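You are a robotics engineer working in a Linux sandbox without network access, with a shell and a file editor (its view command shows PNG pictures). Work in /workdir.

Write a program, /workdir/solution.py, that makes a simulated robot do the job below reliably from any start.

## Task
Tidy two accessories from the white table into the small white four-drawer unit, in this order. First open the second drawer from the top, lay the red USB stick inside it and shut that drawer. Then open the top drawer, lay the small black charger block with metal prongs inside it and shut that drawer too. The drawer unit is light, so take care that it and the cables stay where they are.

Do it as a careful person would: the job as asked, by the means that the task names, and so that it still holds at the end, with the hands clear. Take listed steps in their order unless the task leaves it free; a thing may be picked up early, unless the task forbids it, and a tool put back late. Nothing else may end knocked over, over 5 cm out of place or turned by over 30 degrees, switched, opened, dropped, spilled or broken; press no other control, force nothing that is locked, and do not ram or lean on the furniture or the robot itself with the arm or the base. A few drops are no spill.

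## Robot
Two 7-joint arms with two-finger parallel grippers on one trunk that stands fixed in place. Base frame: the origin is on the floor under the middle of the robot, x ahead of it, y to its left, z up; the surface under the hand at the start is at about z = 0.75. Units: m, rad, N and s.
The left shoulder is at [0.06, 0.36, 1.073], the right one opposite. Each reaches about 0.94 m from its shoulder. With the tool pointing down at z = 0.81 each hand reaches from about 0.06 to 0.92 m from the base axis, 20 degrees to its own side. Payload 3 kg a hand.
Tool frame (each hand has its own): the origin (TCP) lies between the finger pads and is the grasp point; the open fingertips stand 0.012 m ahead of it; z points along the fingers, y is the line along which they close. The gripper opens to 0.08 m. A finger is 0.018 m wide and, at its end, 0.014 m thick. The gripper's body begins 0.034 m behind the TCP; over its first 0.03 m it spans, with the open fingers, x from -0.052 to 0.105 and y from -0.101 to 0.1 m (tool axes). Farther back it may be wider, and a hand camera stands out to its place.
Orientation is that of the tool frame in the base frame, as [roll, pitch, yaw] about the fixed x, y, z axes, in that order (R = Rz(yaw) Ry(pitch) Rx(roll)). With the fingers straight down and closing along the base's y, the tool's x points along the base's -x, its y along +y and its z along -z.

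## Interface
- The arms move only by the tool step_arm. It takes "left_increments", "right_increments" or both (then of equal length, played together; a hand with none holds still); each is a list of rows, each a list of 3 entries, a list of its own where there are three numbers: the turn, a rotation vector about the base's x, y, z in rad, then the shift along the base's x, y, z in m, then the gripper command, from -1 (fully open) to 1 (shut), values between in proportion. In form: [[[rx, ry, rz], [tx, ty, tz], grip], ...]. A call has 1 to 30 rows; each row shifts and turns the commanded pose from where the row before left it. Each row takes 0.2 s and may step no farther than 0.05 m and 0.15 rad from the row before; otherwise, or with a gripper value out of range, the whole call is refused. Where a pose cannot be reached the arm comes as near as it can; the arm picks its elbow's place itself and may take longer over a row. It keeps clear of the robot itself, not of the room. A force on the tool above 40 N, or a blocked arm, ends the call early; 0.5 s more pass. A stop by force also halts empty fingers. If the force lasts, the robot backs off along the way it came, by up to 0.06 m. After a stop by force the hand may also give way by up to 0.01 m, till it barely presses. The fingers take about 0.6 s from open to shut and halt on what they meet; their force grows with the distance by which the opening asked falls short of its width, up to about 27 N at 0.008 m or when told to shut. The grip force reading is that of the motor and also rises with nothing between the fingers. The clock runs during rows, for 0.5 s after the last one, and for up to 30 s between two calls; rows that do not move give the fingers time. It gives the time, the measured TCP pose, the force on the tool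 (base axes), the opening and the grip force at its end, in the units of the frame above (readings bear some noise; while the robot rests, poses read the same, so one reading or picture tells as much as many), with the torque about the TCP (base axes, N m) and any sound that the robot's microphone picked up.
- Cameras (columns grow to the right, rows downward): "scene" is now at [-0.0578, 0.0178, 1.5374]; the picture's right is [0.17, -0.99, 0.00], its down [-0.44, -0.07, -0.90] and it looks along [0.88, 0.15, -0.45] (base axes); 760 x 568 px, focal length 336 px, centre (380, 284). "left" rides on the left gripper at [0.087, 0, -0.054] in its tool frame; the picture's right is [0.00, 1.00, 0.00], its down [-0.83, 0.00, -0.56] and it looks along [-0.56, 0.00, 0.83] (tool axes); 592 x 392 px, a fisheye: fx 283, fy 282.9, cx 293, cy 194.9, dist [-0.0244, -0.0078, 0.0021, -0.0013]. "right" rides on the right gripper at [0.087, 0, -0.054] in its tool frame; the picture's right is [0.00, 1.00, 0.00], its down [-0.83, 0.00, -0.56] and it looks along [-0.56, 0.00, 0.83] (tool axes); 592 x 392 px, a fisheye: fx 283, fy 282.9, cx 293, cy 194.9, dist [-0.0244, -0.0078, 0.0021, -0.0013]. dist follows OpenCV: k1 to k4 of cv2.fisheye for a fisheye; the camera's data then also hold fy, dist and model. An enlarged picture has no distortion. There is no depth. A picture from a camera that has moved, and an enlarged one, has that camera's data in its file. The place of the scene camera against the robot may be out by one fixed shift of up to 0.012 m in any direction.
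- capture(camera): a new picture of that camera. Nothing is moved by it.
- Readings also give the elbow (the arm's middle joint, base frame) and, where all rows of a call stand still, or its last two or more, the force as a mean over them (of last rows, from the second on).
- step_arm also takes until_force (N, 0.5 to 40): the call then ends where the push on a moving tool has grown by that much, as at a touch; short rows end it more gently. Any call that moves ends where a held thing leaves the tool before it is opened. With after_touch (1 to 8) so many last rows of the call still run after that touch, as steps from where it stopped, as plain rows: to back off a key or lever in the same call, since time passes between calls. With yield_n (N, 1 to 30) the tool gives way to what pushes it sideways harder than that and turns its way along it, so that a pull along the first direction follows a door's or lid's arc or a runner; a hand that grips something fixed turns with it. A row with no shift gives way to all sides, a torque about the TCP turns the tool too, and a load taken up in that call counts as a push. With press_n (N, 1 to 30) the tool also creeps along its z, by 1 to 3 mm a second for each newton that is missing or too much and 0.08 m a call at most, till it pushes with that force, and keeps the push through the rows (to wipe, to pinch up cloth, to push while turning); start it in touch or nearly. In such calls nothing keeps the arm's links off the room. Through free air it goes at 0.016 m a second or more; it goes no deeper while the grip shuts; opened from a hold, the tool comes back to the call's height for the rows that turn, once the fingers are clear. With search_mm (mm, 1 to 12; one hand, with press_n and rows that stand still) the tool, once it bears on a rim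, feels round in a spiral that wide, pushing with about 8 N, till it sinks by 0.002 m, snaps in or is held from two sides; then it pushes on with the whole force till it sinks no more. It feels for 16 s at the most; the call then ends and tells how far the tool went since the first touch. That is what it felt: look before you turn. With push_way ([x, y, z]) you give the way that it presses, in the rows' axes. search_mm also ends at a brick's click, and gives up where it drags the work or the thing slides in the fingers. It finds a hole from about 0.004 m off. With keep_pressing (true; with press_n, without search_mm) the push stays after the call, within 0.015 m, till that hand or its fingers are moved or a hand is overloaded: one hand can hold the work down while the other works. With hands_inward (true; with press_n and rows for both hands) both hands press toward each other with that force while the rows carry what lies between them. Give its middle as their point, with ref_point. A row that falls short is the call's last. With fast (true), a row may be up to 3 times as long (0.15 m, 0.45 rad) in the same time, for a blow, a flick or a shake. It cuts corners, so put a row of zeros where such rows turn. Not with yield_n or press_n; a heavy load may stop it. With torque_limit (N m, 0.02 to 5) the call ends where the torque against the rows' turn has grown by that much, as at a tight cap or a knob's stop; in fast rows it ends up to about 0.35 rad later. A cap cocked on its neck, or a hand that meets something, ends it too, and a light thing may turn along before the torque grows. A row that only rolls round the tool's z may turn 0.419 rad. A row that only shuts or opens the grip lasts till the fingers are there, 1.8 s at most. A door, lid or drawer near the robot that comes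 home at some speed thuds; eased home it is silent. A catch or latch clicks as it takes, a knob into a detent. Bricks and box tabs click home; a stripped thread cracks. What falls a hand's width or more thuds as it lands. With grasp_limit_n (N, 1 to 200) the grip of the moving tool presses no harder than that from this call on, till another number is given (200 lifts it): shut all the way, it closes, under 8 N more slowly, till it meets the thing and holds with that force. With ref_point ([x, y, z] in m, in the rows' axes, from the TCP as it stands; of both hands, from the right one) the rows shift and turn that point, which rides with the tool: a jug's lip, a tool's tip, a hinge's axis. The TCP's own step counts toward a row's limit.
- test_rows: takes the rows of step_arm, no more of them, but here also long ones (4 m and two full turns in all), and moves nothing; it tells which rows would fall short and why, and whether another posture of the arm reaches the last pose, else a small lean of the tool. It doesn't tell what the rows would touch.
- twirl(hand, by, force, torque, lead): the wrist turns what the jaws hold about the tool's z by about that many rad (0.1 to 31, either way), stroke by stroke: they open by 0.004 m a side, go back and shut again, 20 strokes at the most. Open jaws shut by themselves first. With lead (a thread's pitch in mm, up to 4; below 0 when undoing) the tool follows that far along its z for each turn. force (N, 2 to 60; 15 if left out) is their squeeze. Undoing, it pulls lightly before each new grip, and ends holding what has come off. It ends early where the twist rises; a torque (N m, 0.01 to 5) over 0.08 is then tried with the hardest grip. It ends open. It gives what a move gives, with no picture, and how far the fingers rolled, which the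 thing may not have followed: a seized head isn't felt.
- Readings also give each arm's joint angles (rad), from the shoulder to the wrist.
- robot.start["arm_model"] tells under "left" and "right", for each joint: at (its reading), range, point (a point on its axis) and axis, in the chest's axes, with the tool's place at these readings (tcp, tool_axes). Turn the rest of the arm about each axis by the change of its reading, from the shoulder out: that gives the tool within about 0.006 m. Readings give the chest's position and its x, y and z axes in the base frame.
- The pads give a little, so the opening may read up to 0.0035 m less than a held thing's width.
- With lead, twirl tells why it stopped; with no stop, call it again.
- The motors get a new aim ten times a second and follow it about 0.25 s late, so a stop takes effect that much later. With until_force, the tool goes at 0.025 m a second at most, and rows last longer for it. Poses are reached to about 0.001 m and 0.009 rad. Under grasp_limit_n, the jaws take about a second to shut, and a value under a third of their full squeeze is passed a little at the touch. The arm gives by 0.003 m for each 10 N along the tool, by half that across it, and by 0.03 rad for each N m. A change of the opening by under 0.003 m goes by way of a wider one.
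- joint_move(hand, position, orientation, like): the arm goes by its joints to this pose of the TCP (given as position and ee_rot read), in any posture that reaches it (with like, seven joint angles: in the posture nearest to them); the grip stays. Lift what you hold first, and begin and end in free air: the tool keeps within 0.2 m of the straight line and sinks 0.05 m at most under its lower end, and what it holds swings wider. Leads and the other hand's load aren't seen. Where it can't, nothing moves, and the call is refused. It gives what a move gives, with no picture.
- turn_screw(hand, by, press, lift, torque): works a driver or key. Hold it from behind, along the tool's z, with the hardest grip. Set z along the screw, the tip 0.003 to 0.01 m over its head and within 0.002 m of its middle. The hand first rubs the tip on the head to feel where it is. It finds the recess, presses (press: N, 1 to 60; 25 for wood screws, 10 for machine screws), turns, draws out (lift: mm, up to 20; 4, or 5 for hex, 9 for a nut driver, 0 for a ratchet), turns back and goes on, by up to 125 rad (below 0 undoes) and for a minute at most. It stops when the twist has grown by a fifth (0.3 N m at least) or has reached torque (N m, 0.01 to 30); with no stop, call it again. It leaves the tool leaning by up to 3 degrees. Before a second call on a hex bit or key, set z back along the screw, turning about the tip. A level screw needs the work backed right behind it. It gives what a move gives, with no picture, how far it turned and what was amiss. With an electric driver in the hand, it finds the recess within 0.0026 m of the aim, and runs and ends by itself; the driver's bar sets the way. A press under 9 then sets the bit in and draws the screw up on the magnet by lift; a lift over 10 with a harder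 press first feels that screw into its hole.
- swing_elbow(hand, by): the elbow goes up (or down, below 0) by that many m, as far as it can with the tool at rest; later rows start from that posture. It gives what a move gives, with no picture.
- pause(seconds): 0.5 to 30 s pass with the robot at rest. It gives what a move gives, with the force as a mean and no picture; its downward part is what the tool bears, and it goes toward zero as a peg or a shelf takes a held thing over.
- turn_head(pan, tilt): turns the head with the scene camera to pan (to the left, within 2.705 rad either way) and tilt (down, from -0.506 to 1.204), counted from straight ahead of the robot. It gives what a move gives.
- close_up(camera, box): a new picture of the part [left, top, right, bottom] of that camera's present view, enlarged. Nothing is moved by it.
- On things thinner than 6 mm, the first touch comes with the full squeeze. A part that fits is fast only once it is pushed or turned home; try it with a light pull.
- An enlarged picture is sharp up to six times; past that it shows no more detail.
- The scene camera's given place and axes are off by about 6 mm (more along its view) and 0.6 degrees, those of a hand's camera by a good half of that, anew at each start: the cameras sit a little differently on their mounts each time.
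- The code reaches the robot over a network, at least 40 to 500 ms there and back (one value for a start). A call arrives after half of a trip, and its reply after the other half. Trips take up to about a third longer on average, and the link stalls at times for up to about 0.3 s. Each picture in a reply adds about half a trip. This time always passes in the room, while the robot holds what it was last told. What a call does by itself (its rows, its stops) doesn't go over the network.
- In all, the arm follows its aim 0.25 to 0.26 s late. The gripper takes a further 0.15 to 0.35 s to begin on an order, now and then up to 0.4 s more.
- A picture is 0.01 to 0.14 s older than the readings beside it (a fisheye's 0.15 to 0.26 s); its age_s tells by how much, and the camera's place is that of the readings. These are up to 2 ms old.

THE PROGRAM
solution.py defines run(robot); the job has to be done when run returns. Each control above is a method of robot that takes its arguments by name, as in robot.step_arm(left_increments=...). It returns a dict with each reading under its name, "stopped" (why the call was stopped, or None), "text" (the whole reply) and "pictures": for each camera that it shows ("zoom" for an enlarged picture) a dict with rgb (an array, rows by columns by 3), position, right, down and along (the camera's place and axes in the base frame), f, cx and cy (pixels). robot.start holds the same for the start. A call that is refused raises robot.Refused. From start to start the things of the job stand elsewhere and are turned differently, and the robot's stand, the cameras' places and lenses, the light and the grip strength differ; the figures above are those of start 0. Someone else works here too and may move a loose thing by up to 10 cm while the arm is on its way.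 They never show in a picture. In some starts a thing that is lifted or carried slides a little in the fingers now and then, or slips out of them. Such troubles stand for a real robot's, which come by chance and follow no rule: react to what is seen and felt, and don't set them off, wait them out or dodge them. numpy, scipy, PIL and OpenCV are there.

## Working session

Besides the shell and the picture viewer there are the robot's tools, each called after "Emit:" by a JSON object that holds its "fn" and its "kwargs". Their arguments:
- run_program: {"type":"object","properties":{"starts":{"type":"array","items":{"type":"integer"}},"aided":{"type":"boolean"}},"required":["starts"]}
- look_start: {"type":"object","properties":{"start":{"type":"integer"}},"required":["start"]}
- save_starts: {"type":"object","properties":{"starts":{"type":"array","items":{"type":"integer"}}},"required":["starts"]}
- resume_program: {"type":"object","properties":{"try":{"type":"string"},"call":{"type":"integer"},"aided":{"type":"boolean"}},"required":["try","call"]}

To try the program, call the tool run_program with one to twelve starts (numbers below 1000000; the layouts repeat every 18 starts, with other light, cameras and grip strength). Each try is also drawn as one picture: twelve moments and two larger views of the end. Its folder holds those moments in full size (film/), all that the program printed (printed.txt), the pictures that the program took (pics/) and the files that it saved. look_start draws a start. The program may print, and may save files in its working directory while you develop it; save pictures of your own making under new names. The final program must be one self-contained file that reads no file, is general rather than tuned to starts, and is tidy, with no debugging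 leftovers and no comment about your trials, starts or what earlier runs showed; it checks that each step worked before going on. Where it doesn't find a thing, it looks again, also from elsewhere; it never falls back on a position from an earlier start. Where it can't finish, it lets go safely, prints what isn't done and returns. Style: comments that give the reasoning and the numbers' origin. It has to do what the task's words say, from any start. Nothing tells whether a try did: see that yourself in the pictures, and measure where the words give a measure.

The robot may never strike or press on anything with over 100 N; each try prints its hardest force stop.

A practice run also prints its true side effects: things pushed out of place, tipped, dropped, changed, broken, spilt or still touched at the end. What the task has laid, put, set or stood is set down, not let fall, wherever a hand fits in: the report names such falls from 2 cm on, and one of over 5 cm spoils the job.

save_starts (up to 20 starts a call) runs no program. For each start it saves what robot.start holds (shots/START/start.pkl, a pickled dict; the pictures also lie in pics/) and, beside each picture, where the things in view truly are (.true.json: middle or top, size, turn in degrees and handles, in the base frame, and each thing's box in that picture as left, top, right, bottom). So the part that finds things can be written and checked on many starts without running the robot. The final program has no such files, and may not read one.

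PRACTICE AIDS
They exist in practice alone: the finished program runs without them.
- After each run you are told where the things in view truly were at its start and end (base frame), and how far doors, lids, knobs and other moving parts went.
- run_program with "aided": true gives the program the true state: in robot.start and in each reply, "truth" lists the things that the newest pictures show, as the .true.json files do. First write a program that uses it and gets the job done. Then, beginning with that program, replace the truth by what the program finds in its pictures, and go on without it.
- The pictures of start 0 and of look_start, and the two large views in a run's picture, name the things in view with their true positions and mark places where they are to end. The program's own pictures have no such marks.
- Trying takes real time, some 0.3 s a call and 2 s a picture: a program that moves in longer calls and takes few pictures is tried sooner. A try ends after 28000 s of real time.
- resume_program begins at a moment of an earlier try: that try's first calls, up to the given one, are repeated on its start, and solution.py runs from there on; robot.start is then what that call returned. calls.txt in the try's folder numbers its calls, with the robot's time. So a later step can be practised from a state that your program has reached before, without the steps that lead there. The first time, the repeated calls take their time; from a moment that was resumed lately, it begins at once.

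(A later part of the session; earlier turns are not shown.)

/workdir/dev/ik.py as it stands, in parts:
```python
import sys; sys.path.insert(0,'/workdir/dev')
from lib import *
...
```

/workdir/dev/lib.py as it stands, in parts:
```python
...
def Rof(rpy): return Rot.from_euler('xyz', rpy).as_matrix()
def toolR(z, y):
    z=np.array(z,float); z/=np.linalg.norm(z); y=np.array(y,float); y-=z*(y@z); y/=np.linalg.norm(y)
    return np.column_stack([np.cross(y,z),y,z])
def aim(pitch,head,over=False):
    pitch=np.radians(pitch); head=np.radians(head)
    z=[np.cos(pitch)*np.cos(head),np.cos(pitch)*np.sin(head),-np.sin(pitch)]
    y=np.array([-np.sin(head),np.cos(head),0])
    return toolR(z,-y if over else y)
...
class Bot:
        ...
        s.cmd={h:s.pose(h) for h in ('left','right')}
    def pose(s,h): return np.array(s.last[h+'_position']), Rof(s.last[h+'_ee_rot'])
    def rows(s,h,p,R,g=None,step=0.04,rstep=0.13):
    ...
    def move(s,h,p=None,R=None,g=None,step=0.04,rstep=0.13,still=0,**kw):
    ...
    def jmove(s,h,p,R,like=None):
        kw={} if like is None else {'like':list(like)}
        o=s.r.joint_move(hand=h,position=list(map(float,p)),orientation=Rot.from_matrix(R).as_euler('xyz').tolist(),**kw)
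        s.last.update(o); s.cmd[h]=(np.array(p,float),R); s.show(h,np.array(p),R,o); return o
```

View /tmp/a.png

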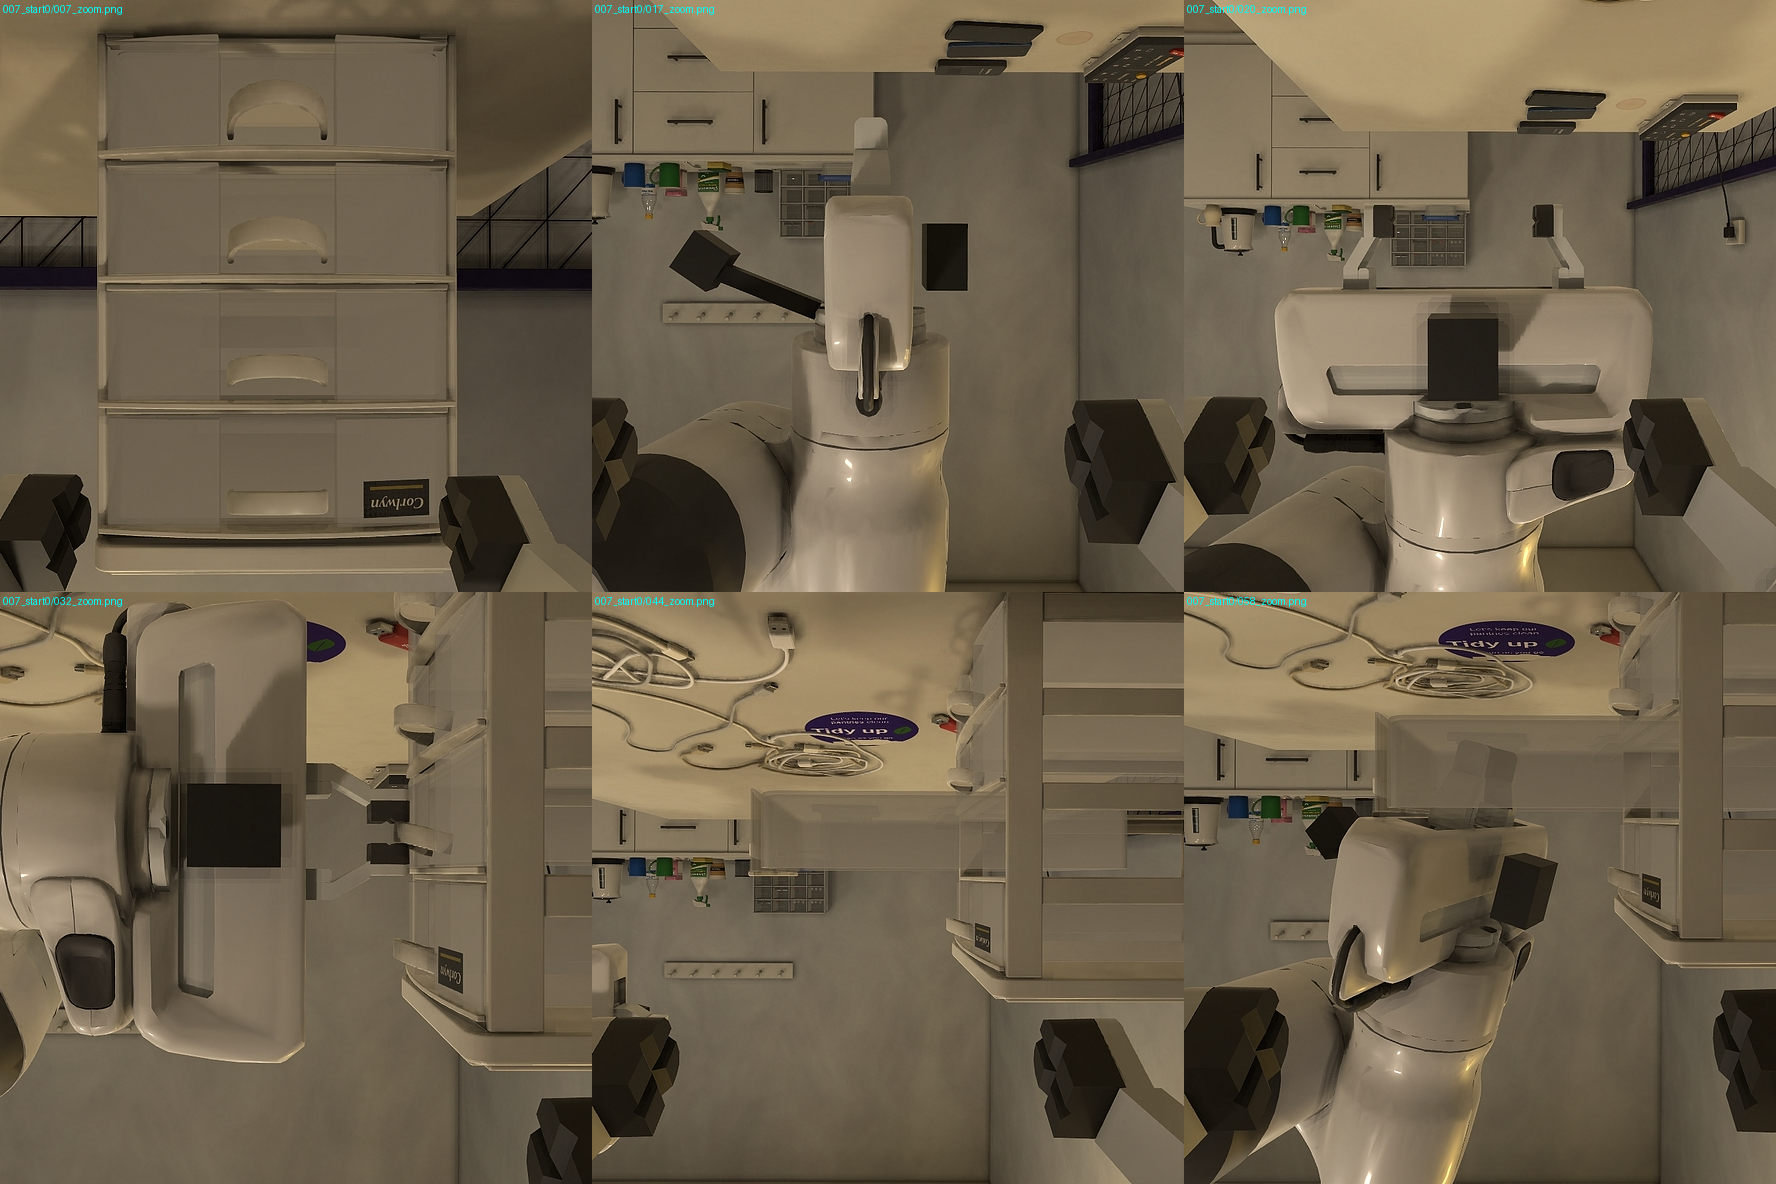

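```bash
cd /workdir; cat > dev/vis.py <<'EOF'
import sys; sys.path.insert(0,'/workdir/dev')
from lib import *
import json
from PIL import Image
def load(path):
    d=json.load(open(path.replace('.png','.json')))
    for k in ('position','right','down','along'): d[k]=np.array(d[k])
    d['rgb']=np.array(Image.open(path).convert('RGB')); return d
def proj(p,P):
    d=(np.asarray(P,float)-p['position'])@np.array([p['right'],p['down'],p['along']]).T
    if p.get('model')=='fisheye':
        r=np.hypot(d[...,0],d[...,1]); th=np.arctan2(r,d[...,2]); k=p['dist']
        s=th*(1+k[0]*th**2+k[1]*th**4+k[2]*th**6+k[3]*th**8)/np.maximum(r,1e-9)
    else: s=1/d[...,2]
    return np.stack([p['cx']+p['f']*s*d[...,0],p['cy']+p.get('fy',p['f'])*s*d[...,1]],-1)
def rectify(p,O,U,V,nu,nv):
    g=np.array(O)+np.arange(nu)[None,:,None]*np.array(U)+np.arange(nv)[:,None,None]*np.array(V)
    uv=proj(p,g).astype(np.float32)-0.5
    return cv2.remap(p['rgb'],uv[...,0],uv[...,1],cv2.INTER_CUBIC)
def grid(im,u0,du,v0,dv,step,fmt='%.0f'):
    im=np.clip(im.astype(float)*1.5,0,255).astype(np.uint8).copy()
    H,W=im.shape[:2]
    for val in np.arange(-2000,2000,step):
        c=(val-u0)/du; r=(val-v0)/dv
        if 0<=c<W:
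            cv2.putText(im,fmt%val,(int(c)+2,10),0,0.33,(0,255,255),1)
            for rr in range(0,H,6): im[rr,int(round(min(c,W-1)))]=(0,255,255)
        if 0<=r<H:
            cv2.putText(im,fmt%val,(0,int(r)-2),0,0.33,(0,255,255),1)
            im[int(round(min(r,H-1))),::6]=(0,255,255)
    return im
EOF
python3 - <<'EOF'
import sys; sys.path.insert(0,'/workdir/dev')
from vis import *
# right hand seen from behind: TCP (0.55,-0.14,1.06), near face plane y=-0.14+0.009
p=load('runs/007_start0/pics/020_zoom.png')
a=grid(rectify(p,[0.55-0.11,-0.14+0.009,1.06+0.10],[0.00025,0,0],[0,0,-0.00025],880,480),-110,0.25,-100,0.25,10)
p=load('runs/007_start0/pics/017_zoom.png')
b=grid(rectify(p,[0.55-0.13,-0.2+0.005,1.03+0.13],[0.00025,0,0],[0,0,-0.00025],880,600),-130,0.25,-130,0.25,10)
Image.fromarray(np.vstack([a,b])).save('/tmp/a.png')
EOF
```

```text
(no output)
```

View /tmp/a.png

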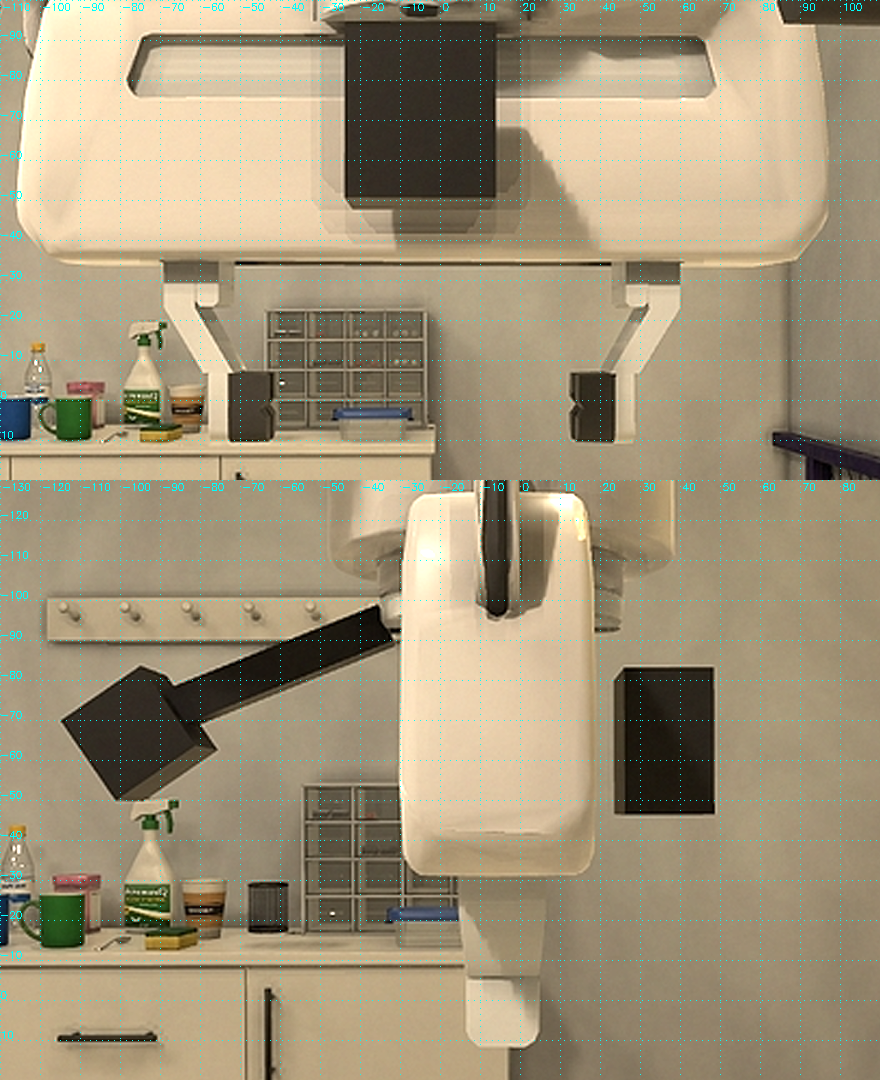

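```bash
cd /workdir; cat > dev/cal.py <<'EOF'
import sys; sys.path.insert(0,'/workdir/dev')
from vis import *
from scipy.optimize import minimize
from scipy.ndimage import map_coordinates
import itertools
def pad_edges(w,oy=0.0085,tipz=0.0112):
    E=[]
    for s in (-1,1):
        o=s*(w+oy); i=s*(w+0.002)
        for a,b,out in [((0.009,o,-0.005),(0.009,o,0.008),(0,s,0)),((0.008,o-s*.001,tipz),(0.008,i,tipz),(0,0,1)),
                        ((0.008,o,-0.0055),(-0.007,o,-0.0055),(0,s,0)),((-0.009,o,-0.0055),(-0.009,i,-0.0055),(0,0,-1))]:
            P=np.linspace(a,b,12); E.append((P+0.0004*np.array(out),P-0.0004*np.array(out)))
    return np.array([e[0] for e in E]),np.array([e[1] for e in E])
def calib(p,t,R,w,**kw):
    L,D=pad_edges(w/2,**kw); L=L@R.T+t; D=D@R.T+t
    g=np.log(cv2.cvtColor(p['rgb'],cv2.COLOR_RGB2GRAY).astype(np.float32)+12)
    ax=np.array([p['right'],p['down'],p['along']])
    def score(x,im,per=False):
        q=dict(p); q['position']=p['position']+np.array(x[:3])@ax/1000
        if len(x)>3:
            r=Rot.from_rotvec(p['along']*np.radians(x[3])/3).as_matrix(); q['right']=r@p['right']; q['down']=r@p['down']
        a=proj(q,L)-.5; b=proj(q,D)-.5
        v=map_coordinates(im,[a[...,1],a[...,0]],order=1)-map_coordinates(im,[b[...,1],b[...,0]],order=1)
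        return v.mean(1) if per else v.mean()
    g2=cv2.GaussianBlur(g,(0,0),1.5); g1=cv2.GaussianBlur(g,(0,0),0.8)
    best=max(itertools.product(range(-6,7,1),range(-6,7,1),range(-9,10,3)),key=lambda x:score(x,g2))
    x0=np.r_[best,0.]
    r=minimize(lambda x:-score(x,g1),x0,method='Nelder-Mead',options=dict(initial_simplex=np.vstack([x0,x0+np.eye(4)*.7]),xatol=0.02,fatol=1e-4))
    q=dict(p); q['position']=p['position']+r.x[:3]@ax/1000
    rr=Rot.from_rotvec(p['along']*np.radians(r.x[3])/3).as_matrix(); q['right']=rr@p['right']; q['down']=rr@p['down']
    return r.x,-r.fun,score(r.x,g1,True),q,(L+D)/2
if __name__=='__main__':
    X=[];crops=[]
    for i in range(18):
        s=pickle.load(open(f'shots/{i}/start.pkl','rb'))
        for h in ('left','right'):
            p=s['pictures'][h]; R=Rof(s[h+'_ee_rot'])
            t=p['position']-R@[0.087,0,-0.054]
            x,sc,per,q,P=calib(p,t,R,0.08); X.append(x)
            print(i,h,np.round(x,1),round(sc,2),np.round(per,2))
            if i<3:
                im=cv2.resize(p['rgb'],None,fx=4,fy=4,interpolation=cv2.INTER_CUBIC)
                for u,v in proj(q,P).reshape(-1,2): cv2.circle(im,(int(u*4),int(v*4)),1,(255,0,0),-1)
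                crops.append(np.hstack([im[1020:1340,520:840],im[1020:1340,1460:1780]]))
    X=np.array(X); print(X.mean(0),X.std(0)); print(X[::2].mean(0),X[1::2].mean(0))
    Image.fromarray(np.vstack([np.hstack(crops[k*2:k*2+2]) for k in range(2)])).save('/tmp/a.png')
EOF
time python3 dev/cal.py
```

```text
0 left [ 5.2 -0.5 -2.4  1.1] 0.33 [0.01 0.55 0.32 0.18 0.64 0.   0.36 0.6 ]
0 right [ 0.8  0.8 -1.9  1.1] 0.35 [0.59 0.03 0.34 0.26 0.61 0.02 0.42 0.5 ]
1 left [ 0.3  1.9 -7.4  0.2] 0.32 [0.51 0.02 0.25 0.42 0.54 0.   0.34 0.47]
1 right [2.3 1.1 0.4 2.3] 0.36 [0.01 0.71 0.42 0.03 0.72 0.   0.41 0.58]
2 left [-1.1  1.3  8.9 -0.1] 0.4 [ 0.68 -0.05  0.33  0.63  0.68  0.    0.35  0.55]
2 right [-4.6  5.6 -0.6 -0.7] 0.32 [ 0.59 -0.    0.42  0.15  0.57  0.03  0.36  0.47]
3 left [ 1.7  1.5 -0.4  0.1] 0.34 [ 0.53  0.06  0.3   0.36  0.57 -0.    0.36  0.53]
3 right [-2.6 -1.7  8.6 -0. ] 0.34 [0.64 0.72 0.02 0.1  0.65 0.52 0.03 0.05]
4 left [-0.6 -2.7  0.1 -0.4] 0.35 [ 0.62 -0.07  0.28  0.48  0.63 -0.01  0.34  0.5 ]
4 right [-0.1  0.3 -1.2 -0.7] 0.43 [ 0.71 -0.    0.5   0.13  0.72  0.01  0.45  0.91]
5 left [-0.   5.2  4.  -0.9] 0.41 [ 0.7  -0.03  0.33  0.65  0.67  0.03  0.36  0.58]
5 right [-0.6 -0.2 -1.  -0.3] 0.34 [0.61 0.01 0.38 0.17 0.63 0.06 0.4  0.46]
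6 left [-3.3  0.7  0.5  1.6] 0.36 [0.58 0.17 0.21 0.47 0.55 0.01 0.32 0.56]
6 right [-0.9  4.1 -0.7  0. ] 0.32 [ 0.57  0.01  0.38  0.19  0.59 -0.03  0.34  0.52]
7 left [ 1.4 -2.7 -2.3 -1.1] 0.4 [0.6  0.03 0.3  0.61 0.63 0.02 0.34 0.63]
7 right [-2.1 -1.8 -5.9  1.6] 0.35 [0.02 0.59 0.39 0.14 0.58 0.08 0.37 0.64]
8 left [-0.  -1.5  6.1 -0.2] 0.32 [ 0.71  0.55  0.04 -0.02  0.71  0.46  0.03  0.12]
8 right [-2.1  3.3 -6.4  0. ] 0.36 [ 0.68 -0.    0.4   0.23  0.66 -0.01  0.46  0.44]
9 left [-4.4 -1.9 -6.   0.1] 0.31 [0.51 0.01 0.3  0.34 0.51 0.01 0.31 0.47]
9 right [2.1 1.3 6.9 0.2] 0.36 [ 0.62  0.    0.38 -0.07  0.7   0.02  0.4   0.79]
10 left [3.6 3.5 7.3 1. ] 0.43 [ 0.68  0.05  0.32  0.66  0.72 -0.01  0.36  0.68]
10 right [0.4 2.3 5.7 1.7] 0.38 [ 0.67  0.68  0.01 -0.    0.73 -0.02  0.41  0.57]
11 left [-0.2 -3.3  1.3  0.1] 0.37 [0.63 0.01 0.26 0.44 0.64 0.01 0.35 0.59]
11 right [-1.4 -1.2 -5.9  0.3] 0.33 [0.57 0.02 0.33 0.28 0.58 0.   0.38 0.52]
12 left [ 0.5 -1.4 -0.8 -0.1] 0.39 [ 0.69 -0.03  0.28  0.47  0.71  0.    0.37  0.66]
12 right [-3.9 -0.5  0.4  1.1] 0.33 [ 0.03  0.63  0.39 -0.01  0.66 -0.04  0.35  0.67]
13 left [ 3.2 -4.1  9.4 -0.5] 0.33 [ 0.67  0.56  0.05  0.05  0.67  0.61  0.04 -0.02]
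13 right [-2.2 -0.5  2.5  2.9] 0.42 [ 0.69  0.8   0.03  0.05  0.72 -0.    0.43  0.66]
14 left [-2.6  1.5 -1.2  0.4] 0.41 [ 0.62 -0.    0.31  0.65  0.63  0.11  0.33  0.6 ]
14 right [ 1.9 -1.  -2.6  1.1] 0.27 [ 0.02  0.56  0.39  0.14  0.57  0.31  0.15 -0.01]
15 left [ 2.7 -1.8  7.8  2. ] 0.36 [0.6  0.47 0.05 0.08 0.68 0.01 0.34 0.61]
15 right [ 3.7  4.7 -2.4  0.2] 0.36 [0.58 0.02 0.35 0.23 0.61 0.04 0.39 0.62]
16 left [-2.9  1.   9.3 -0.3] 0.39 [ 0.77 -0.    0.37  0.2   0.71 -0.03  0.37  0.73]
16 right [-0.9  1.8 -2.8  0.6] 0.27 [0.53 0.56 0.02 0.03 0.57 0.38 0.02 0.04]
17 left [ 1.1 -0.3 -0.7  0. ] 0.4 [0.62 0.   0.32 0.59 0.65 0.02 0.4  0.63]
17 right [ 1.5 -2.3 -6.1 -0.3] 0.38 [0.58 0.01 0.36 0.53 0.61 0.03 0.4  0.55]
[-0.1193  0.3487  0.5732  0.3945] [2.3595 2.4091 4.8688 0.9174]
[ 0.2486 -0.195   1.87    0.1648] [-0.4872  0.8924 -0.7235  0.6243]
real	0m22.829s
user	0m19.561s
sys	0m0.440s
```

View /tmp/a.png

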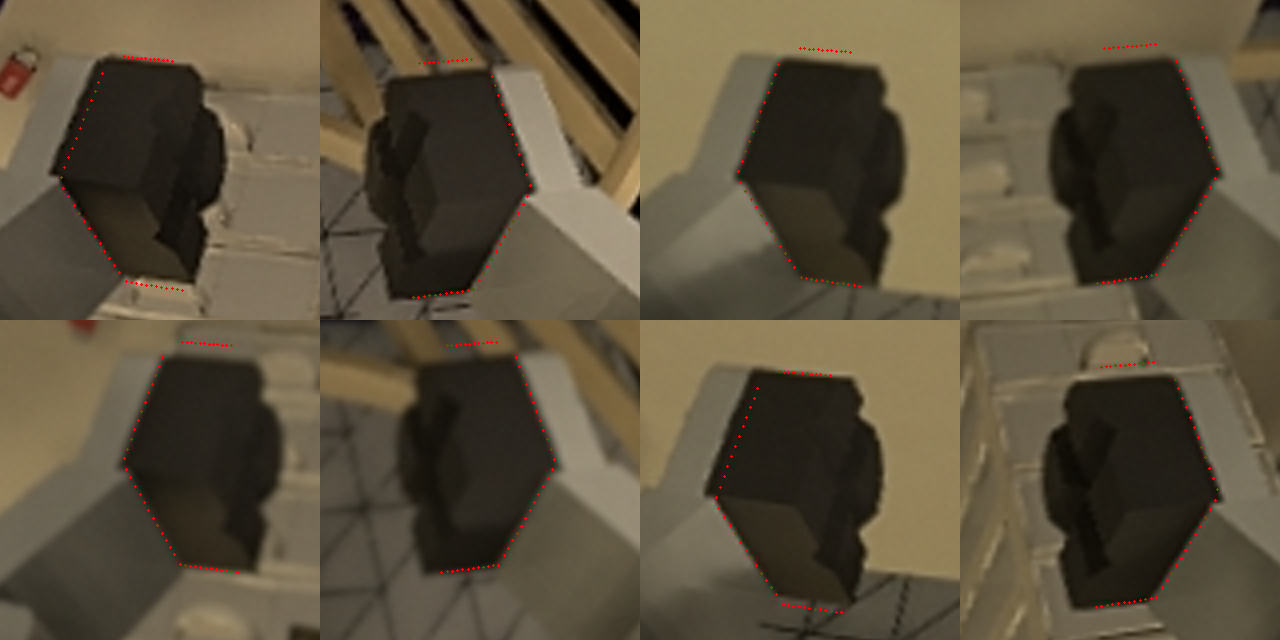

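```bash
cd /workdir; sed -i 's/tipz=0.0112/tipz=0.0103/; s/-0.0055/-0.005/g; s/(0.009,o,-0.005)/(0.009,o,-0.004)/' dev/cal.py; python3 dev/cal.py | awk 'NR<=8 || NR>=35'; python3 - <<'EOF'
import sys; sys.path.insert(0,'/workdir/dev')
from cal import *
np.set_printoptions(precision=2)
# consistency of calibration among several pictures of the same camera (start 0)
for f in ['runs/007_start0/pics/013_left.png','runs/007_start0/pics/000_left.png','runs/005_start0/pics/032_left.png','runs/004_start0/pics/011_left.png','runs/007_start0/pics/003_right.png','runs/007_start0/pics/000_right.png','runs/003_start0/pics/016_right.png','runs/002_start0/pics/006_right.png']:
    p=load(f); a=np.arctan2(0.562,0.827)
    y=p['right']; z=np.cos(a)*p['along']-np.sin(a)*p['down']; R=np.column_stack([np.cross(y,z),y,z])
    x,sc,per,q,P=calib(p,p['position']-R@[0.087,0,-0.054],R,0.08); print(f,x,sc,per)
EOF
```

```text
0 left [ 5.1 -0.  -1.2 -0.5] 0.55 [0.7  0.62 0.32 0.53 0.71 0.48 0.38 0.62]
0 right [ 0.7  0.5 -1.5  0.8] 0.47 [0.59 0.65 0.33 0.26 0.61 0.41 0.39 0.5 ]
1 left [ 0.3  1.5 -7.   0.2] 0.39 [0.52 0.33 0.24 0.42 0.54 0.28 0.33 0.47]
1 right [ 2.1  1.5  1.4 -0. ] 0.55 [0.65 0.71 0.41 0.28 0.7  0.61 0.4  0.64]
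2 left [-1.1  1.   9.5  0.2] 0.54 [0.7  0.58 0.29 0.65 0.72 0.49 0.33 0.55]
2 right [-4.4  5.1 -0.2 -0.1] 0.42 [0.58 0.53 0.34 0.17 0.56 0.38 0.37 0.47]
3 left [ 1.7  1.2  0.2 -0.3] 0.43 [0.55 0.4  0.29 0.36 0.57 0.4  0.34 0.52]
3 right [-2.8 -1.2  7.8 -0.5] 0.47 [ 0.66  0.69  0.34 -0.32  0.68  0.54  0.38  0.77]
17 left [ 1.1 -0.7 -0.3  0.1] 0.51 [0.62 0.49 0.32 0.6  0.63 0.41 0.4  0.63]
17 right [ 1.5 -2.8 -5.7 -0.1] 0.51 [0.56 0.6  0.34 0.52 0.6  0.48 0.39 0.55]
[-0.1649  0.2453  0.8877  0.0099] [2.3547 2.2953 4.6697 0.5664]
[ 0.2004 -0.3738  2.1488 -0.0785] [-0.5302  0.8645 -0.3733  0.0983]
runs/007_start0/pics/013_left.png [ 5.17 -0.15 -1.26 -0.59] 0.5014061331748962 [0.64 0.55 0.37 0.18 0.57 0.42 0.57 0.7 ]
runs/007_start0/pics/000_left.png [ 5.12 -0.11 -1.15 -0.59] 0.5463249087333679 [0.7  0.62 0.32 0.53 0.72 0.48 0.38 0.62]
runs/005_start0/pics/032_left.png [ 5.2  -0.18 -1.06 -0.57] 0.45429161190986633 [0.63 0.15 0.12 0.19 0.64 0.89 0.35 0.66]
runs/004_start0/pics/011_left.png [ 5.04 -0.18 -1.23 -0.76] 0.5564984679222107 [0.61 0.45 0.48 0.75 0.64 0.65 0.3  0.57]
runs/007_start0/pics/003_right.png [ 0.58  0.37 -1.4   0.58] 0.48366284370422363 [0.59 0.63 0.32 0.25 0.59 0.52 0.38 0.59]
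runs/007_start0/pics/000_right.png [ 0.57  0.37 -1.4   0.56] 0.4699343740940094 [0.6  0.65 0.33 0.26 0.6  0.42 0.4  0.5 ]
runs/003_start0/pics/016_right.png [ 0.54  0.48 -1.45  0.43] 0.4335345923900604 [0.61 0.31 0.45 0.32 0.55 0.22 0.41 0.59]
runs/002_start0/pics/006_right.png [ 0.69  0.4  -1.5   0.71] 0.4915744960308075 [0.56 0.58 0.34 0.33 0.53 0.32 0.55 0.73]
```

```bash
cd /workdir; cat >> dev/vis.py <<'EOF'
def fix(p,x,ref):
    """apply calibration x found on fisheye 'ref' axes (same pose)"""
    ax=np.array([ref['right'],ref['down'],ref['along']]); q=dict(p)
    q['position']=p['position']+np.array(x[:3])@ax/1000
    rr=Rot.from_rotvec(ref['along']*np.radians(x[3])/3).as_matrix()
    for k in('right','down','along'): q[k]=rr@p[k]
    return q
CL=[5.14,-0.15,-1.2,-0.6]; CR=[0.58,0.4,-1.43,0.57]
EOF
cat runs/007_start0/pics/0{07,08,10}_zoom.json; python3 - <<'EOF'
import sys; sys.path.insert(0,'/workdir/dev')
from vis import *
p=load('runs/007_start0/pics/007_zoom.png'); p=fix(p,CL,p)
a=grid(rectify(p,[0.889,-0.056+0.09,0.99],[0,-0.0002,0],[0,0,-0.0002],900,1250),90,-0.2,240,-0.2,10)
Image.fromarray(a).save('/tmp/a.png')
EOF
```

```text
{"position": [0.698, -0.057, 0.8783], "right": [-0.0027, 1.0, 0.0047], "down": [-0.0023, -0.0047, 1.0], "along": [1.0, 0.0028, 0.0023], "f": 473.9, "cx": 287.9, "cy": 334.3, "age_s": 0.185}{"position": [0.698, -0.057, 0.8782], "right": [-0.0028, 1.0, 0.0047], "down": [-0.0021, -0.0047, 1.0], "along": [1.0, 0.0029, 0.0022], "f": 927.8, "cx": 284.1, "cy": 87.3, "age_s": 0.163}{"position": [0.6982, -0.0567, 0.9331], "right": [-0.0029, 1.0, 0.0046], "down": [-0.002, -0.0046, 1.0], "along": [1.0, 0.0029, 0.002], "f": 981.6, "cx": 284.1, "cy": 275.6, "age_s": 0.165}
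```

View /tmp/a.png

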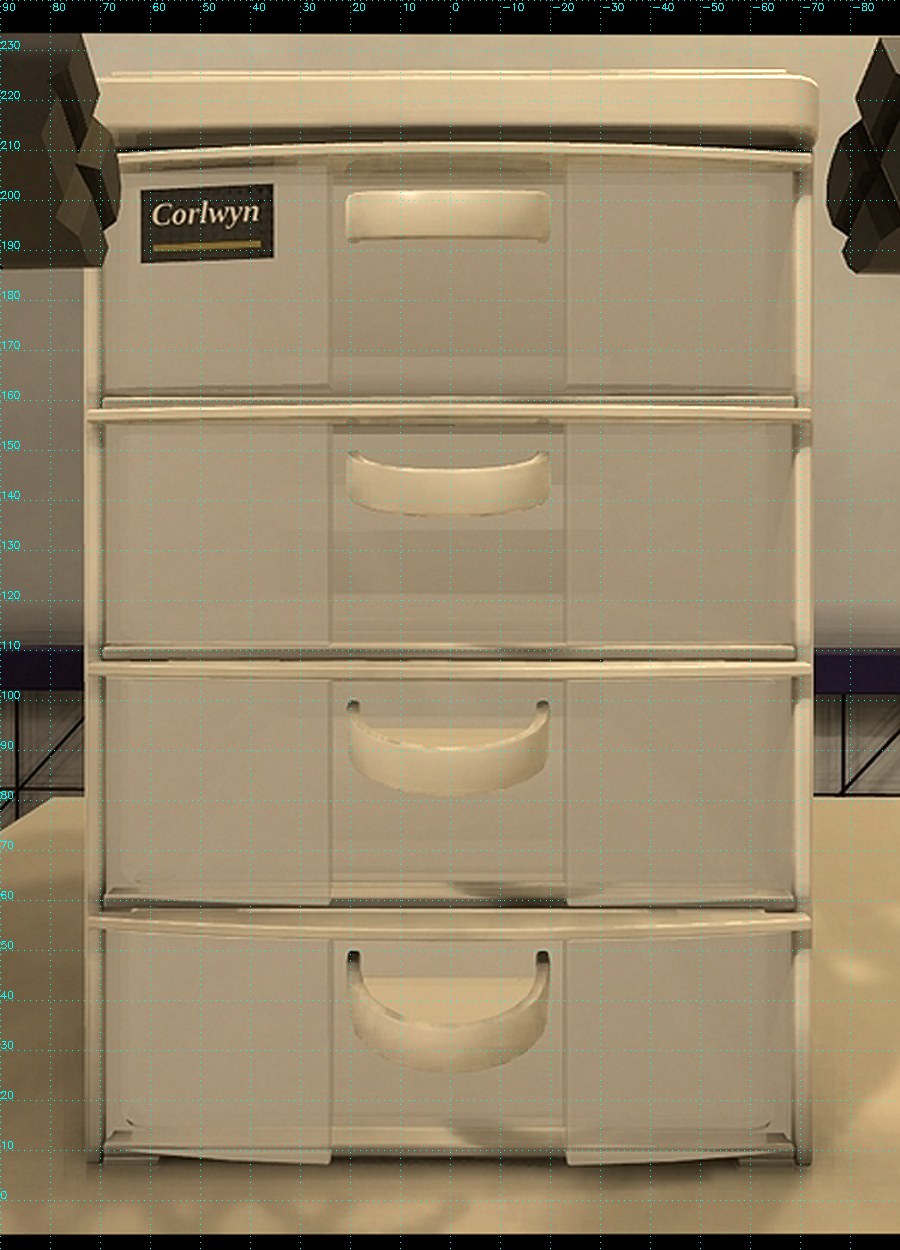

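```bash
cd /workdir; cat dev/lib.py > solution.py; cat >> solution.py <<'EOF'
def proj(p,P):
    d=(np.asarray(P,float)-p['position'])@np.array([p['right'],p['down'],p['along']]).T
    return np.array([p['cx']+p['f']*d[0]/d[2],p['cy']+p['f']*d[1]/d[2]])
def run(robot):
    b=Bot(robot); T={t['name']:t for t in robot.start['truth']}; log=[]
    def shot(tag,cam,box=None):
        o=robot.capture(camera=cam) if box is None else robot.close_up(camera=cam,box=box)
        for t in o['truth']: T[t['name']]=t
        p=list(o['pictures'].values())[0]
        log.append(dict(tag=tag,cam=cam,pic=p,truth=dict(T),state={k:v for k,v in b.last.items() if k not in('pictures','truth')})); return p
    b.move('right',[0.42,-0.42,1.12],aim(90,0)); b.move('left',[0.42,0.35,1.12],aim(90,0))
    robot.turn_head(pan=0,tilt=0.6)
    p=shot('scene','scene')
    for y in (0.2,-0.38):
        c=proj(p,[0.85,y,0.8]); s=p['f']/336
        shot('tile','scene',[int(c[0]-128*s),int(c[1]-96*s),int(c[0]+128*s),int(c[1]+96*s)])
    H=np.array(T['second mini drawer']['handles'][0]); h='right' if H[1]<0 else 'left'; sg=1 if h=='left' else -1
    b.move(h,[H[0]-0.1,H[1]+sg*0.04,1.03],aim(65,-sg*10),still=3)
    shot('A',h); shot('A',h,[146,30,446,300])
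    b.move(h,[0.58,sg*0.25,1.1],aim(70,0))
    R=toolR([1,0,0],[0,0,sg])
    b.jmove(h,[0.64,H[1]+sg*0.1,1.05],R,[0.47,0.4,0.06,2.1,-2.51,0.99,1.2])
    b.move(h,[H[0]-0.1,H[1],0.892],R,still=3)
    shot('B',h); shot('B',h,[96,20,496,300])
    b.move(h,[0.64,H[1]+sg*0.1,1.05],R)
    b.jmove(h,[0.5,sg*0.3,1.1],aim(90,0),[0.2,-0.3,0,2.2,0,1.1,0.2])
    C=np.array(T['plug charger']['centre'])
    b.move('left',[C[0]-0.02,C[1]+0.02,0.89],aim(72,-20),still=3); shot('charger','left'); shot('charger','left',[146,60,446,360])
    b.move('left',[0.45,0.33,1.1],aim(90,0))
    C=np.array(T['usb stick']['centre'])
    b.move('right',[0.82,C[1]-0.04,0.89],aim(68,0),still=3); shot('stick','right'); shot('stick','right',[146,60,446,360])
    pickle.dump(log,open('log.pkl','wb'))
EOF
```

```text
(no output)
```

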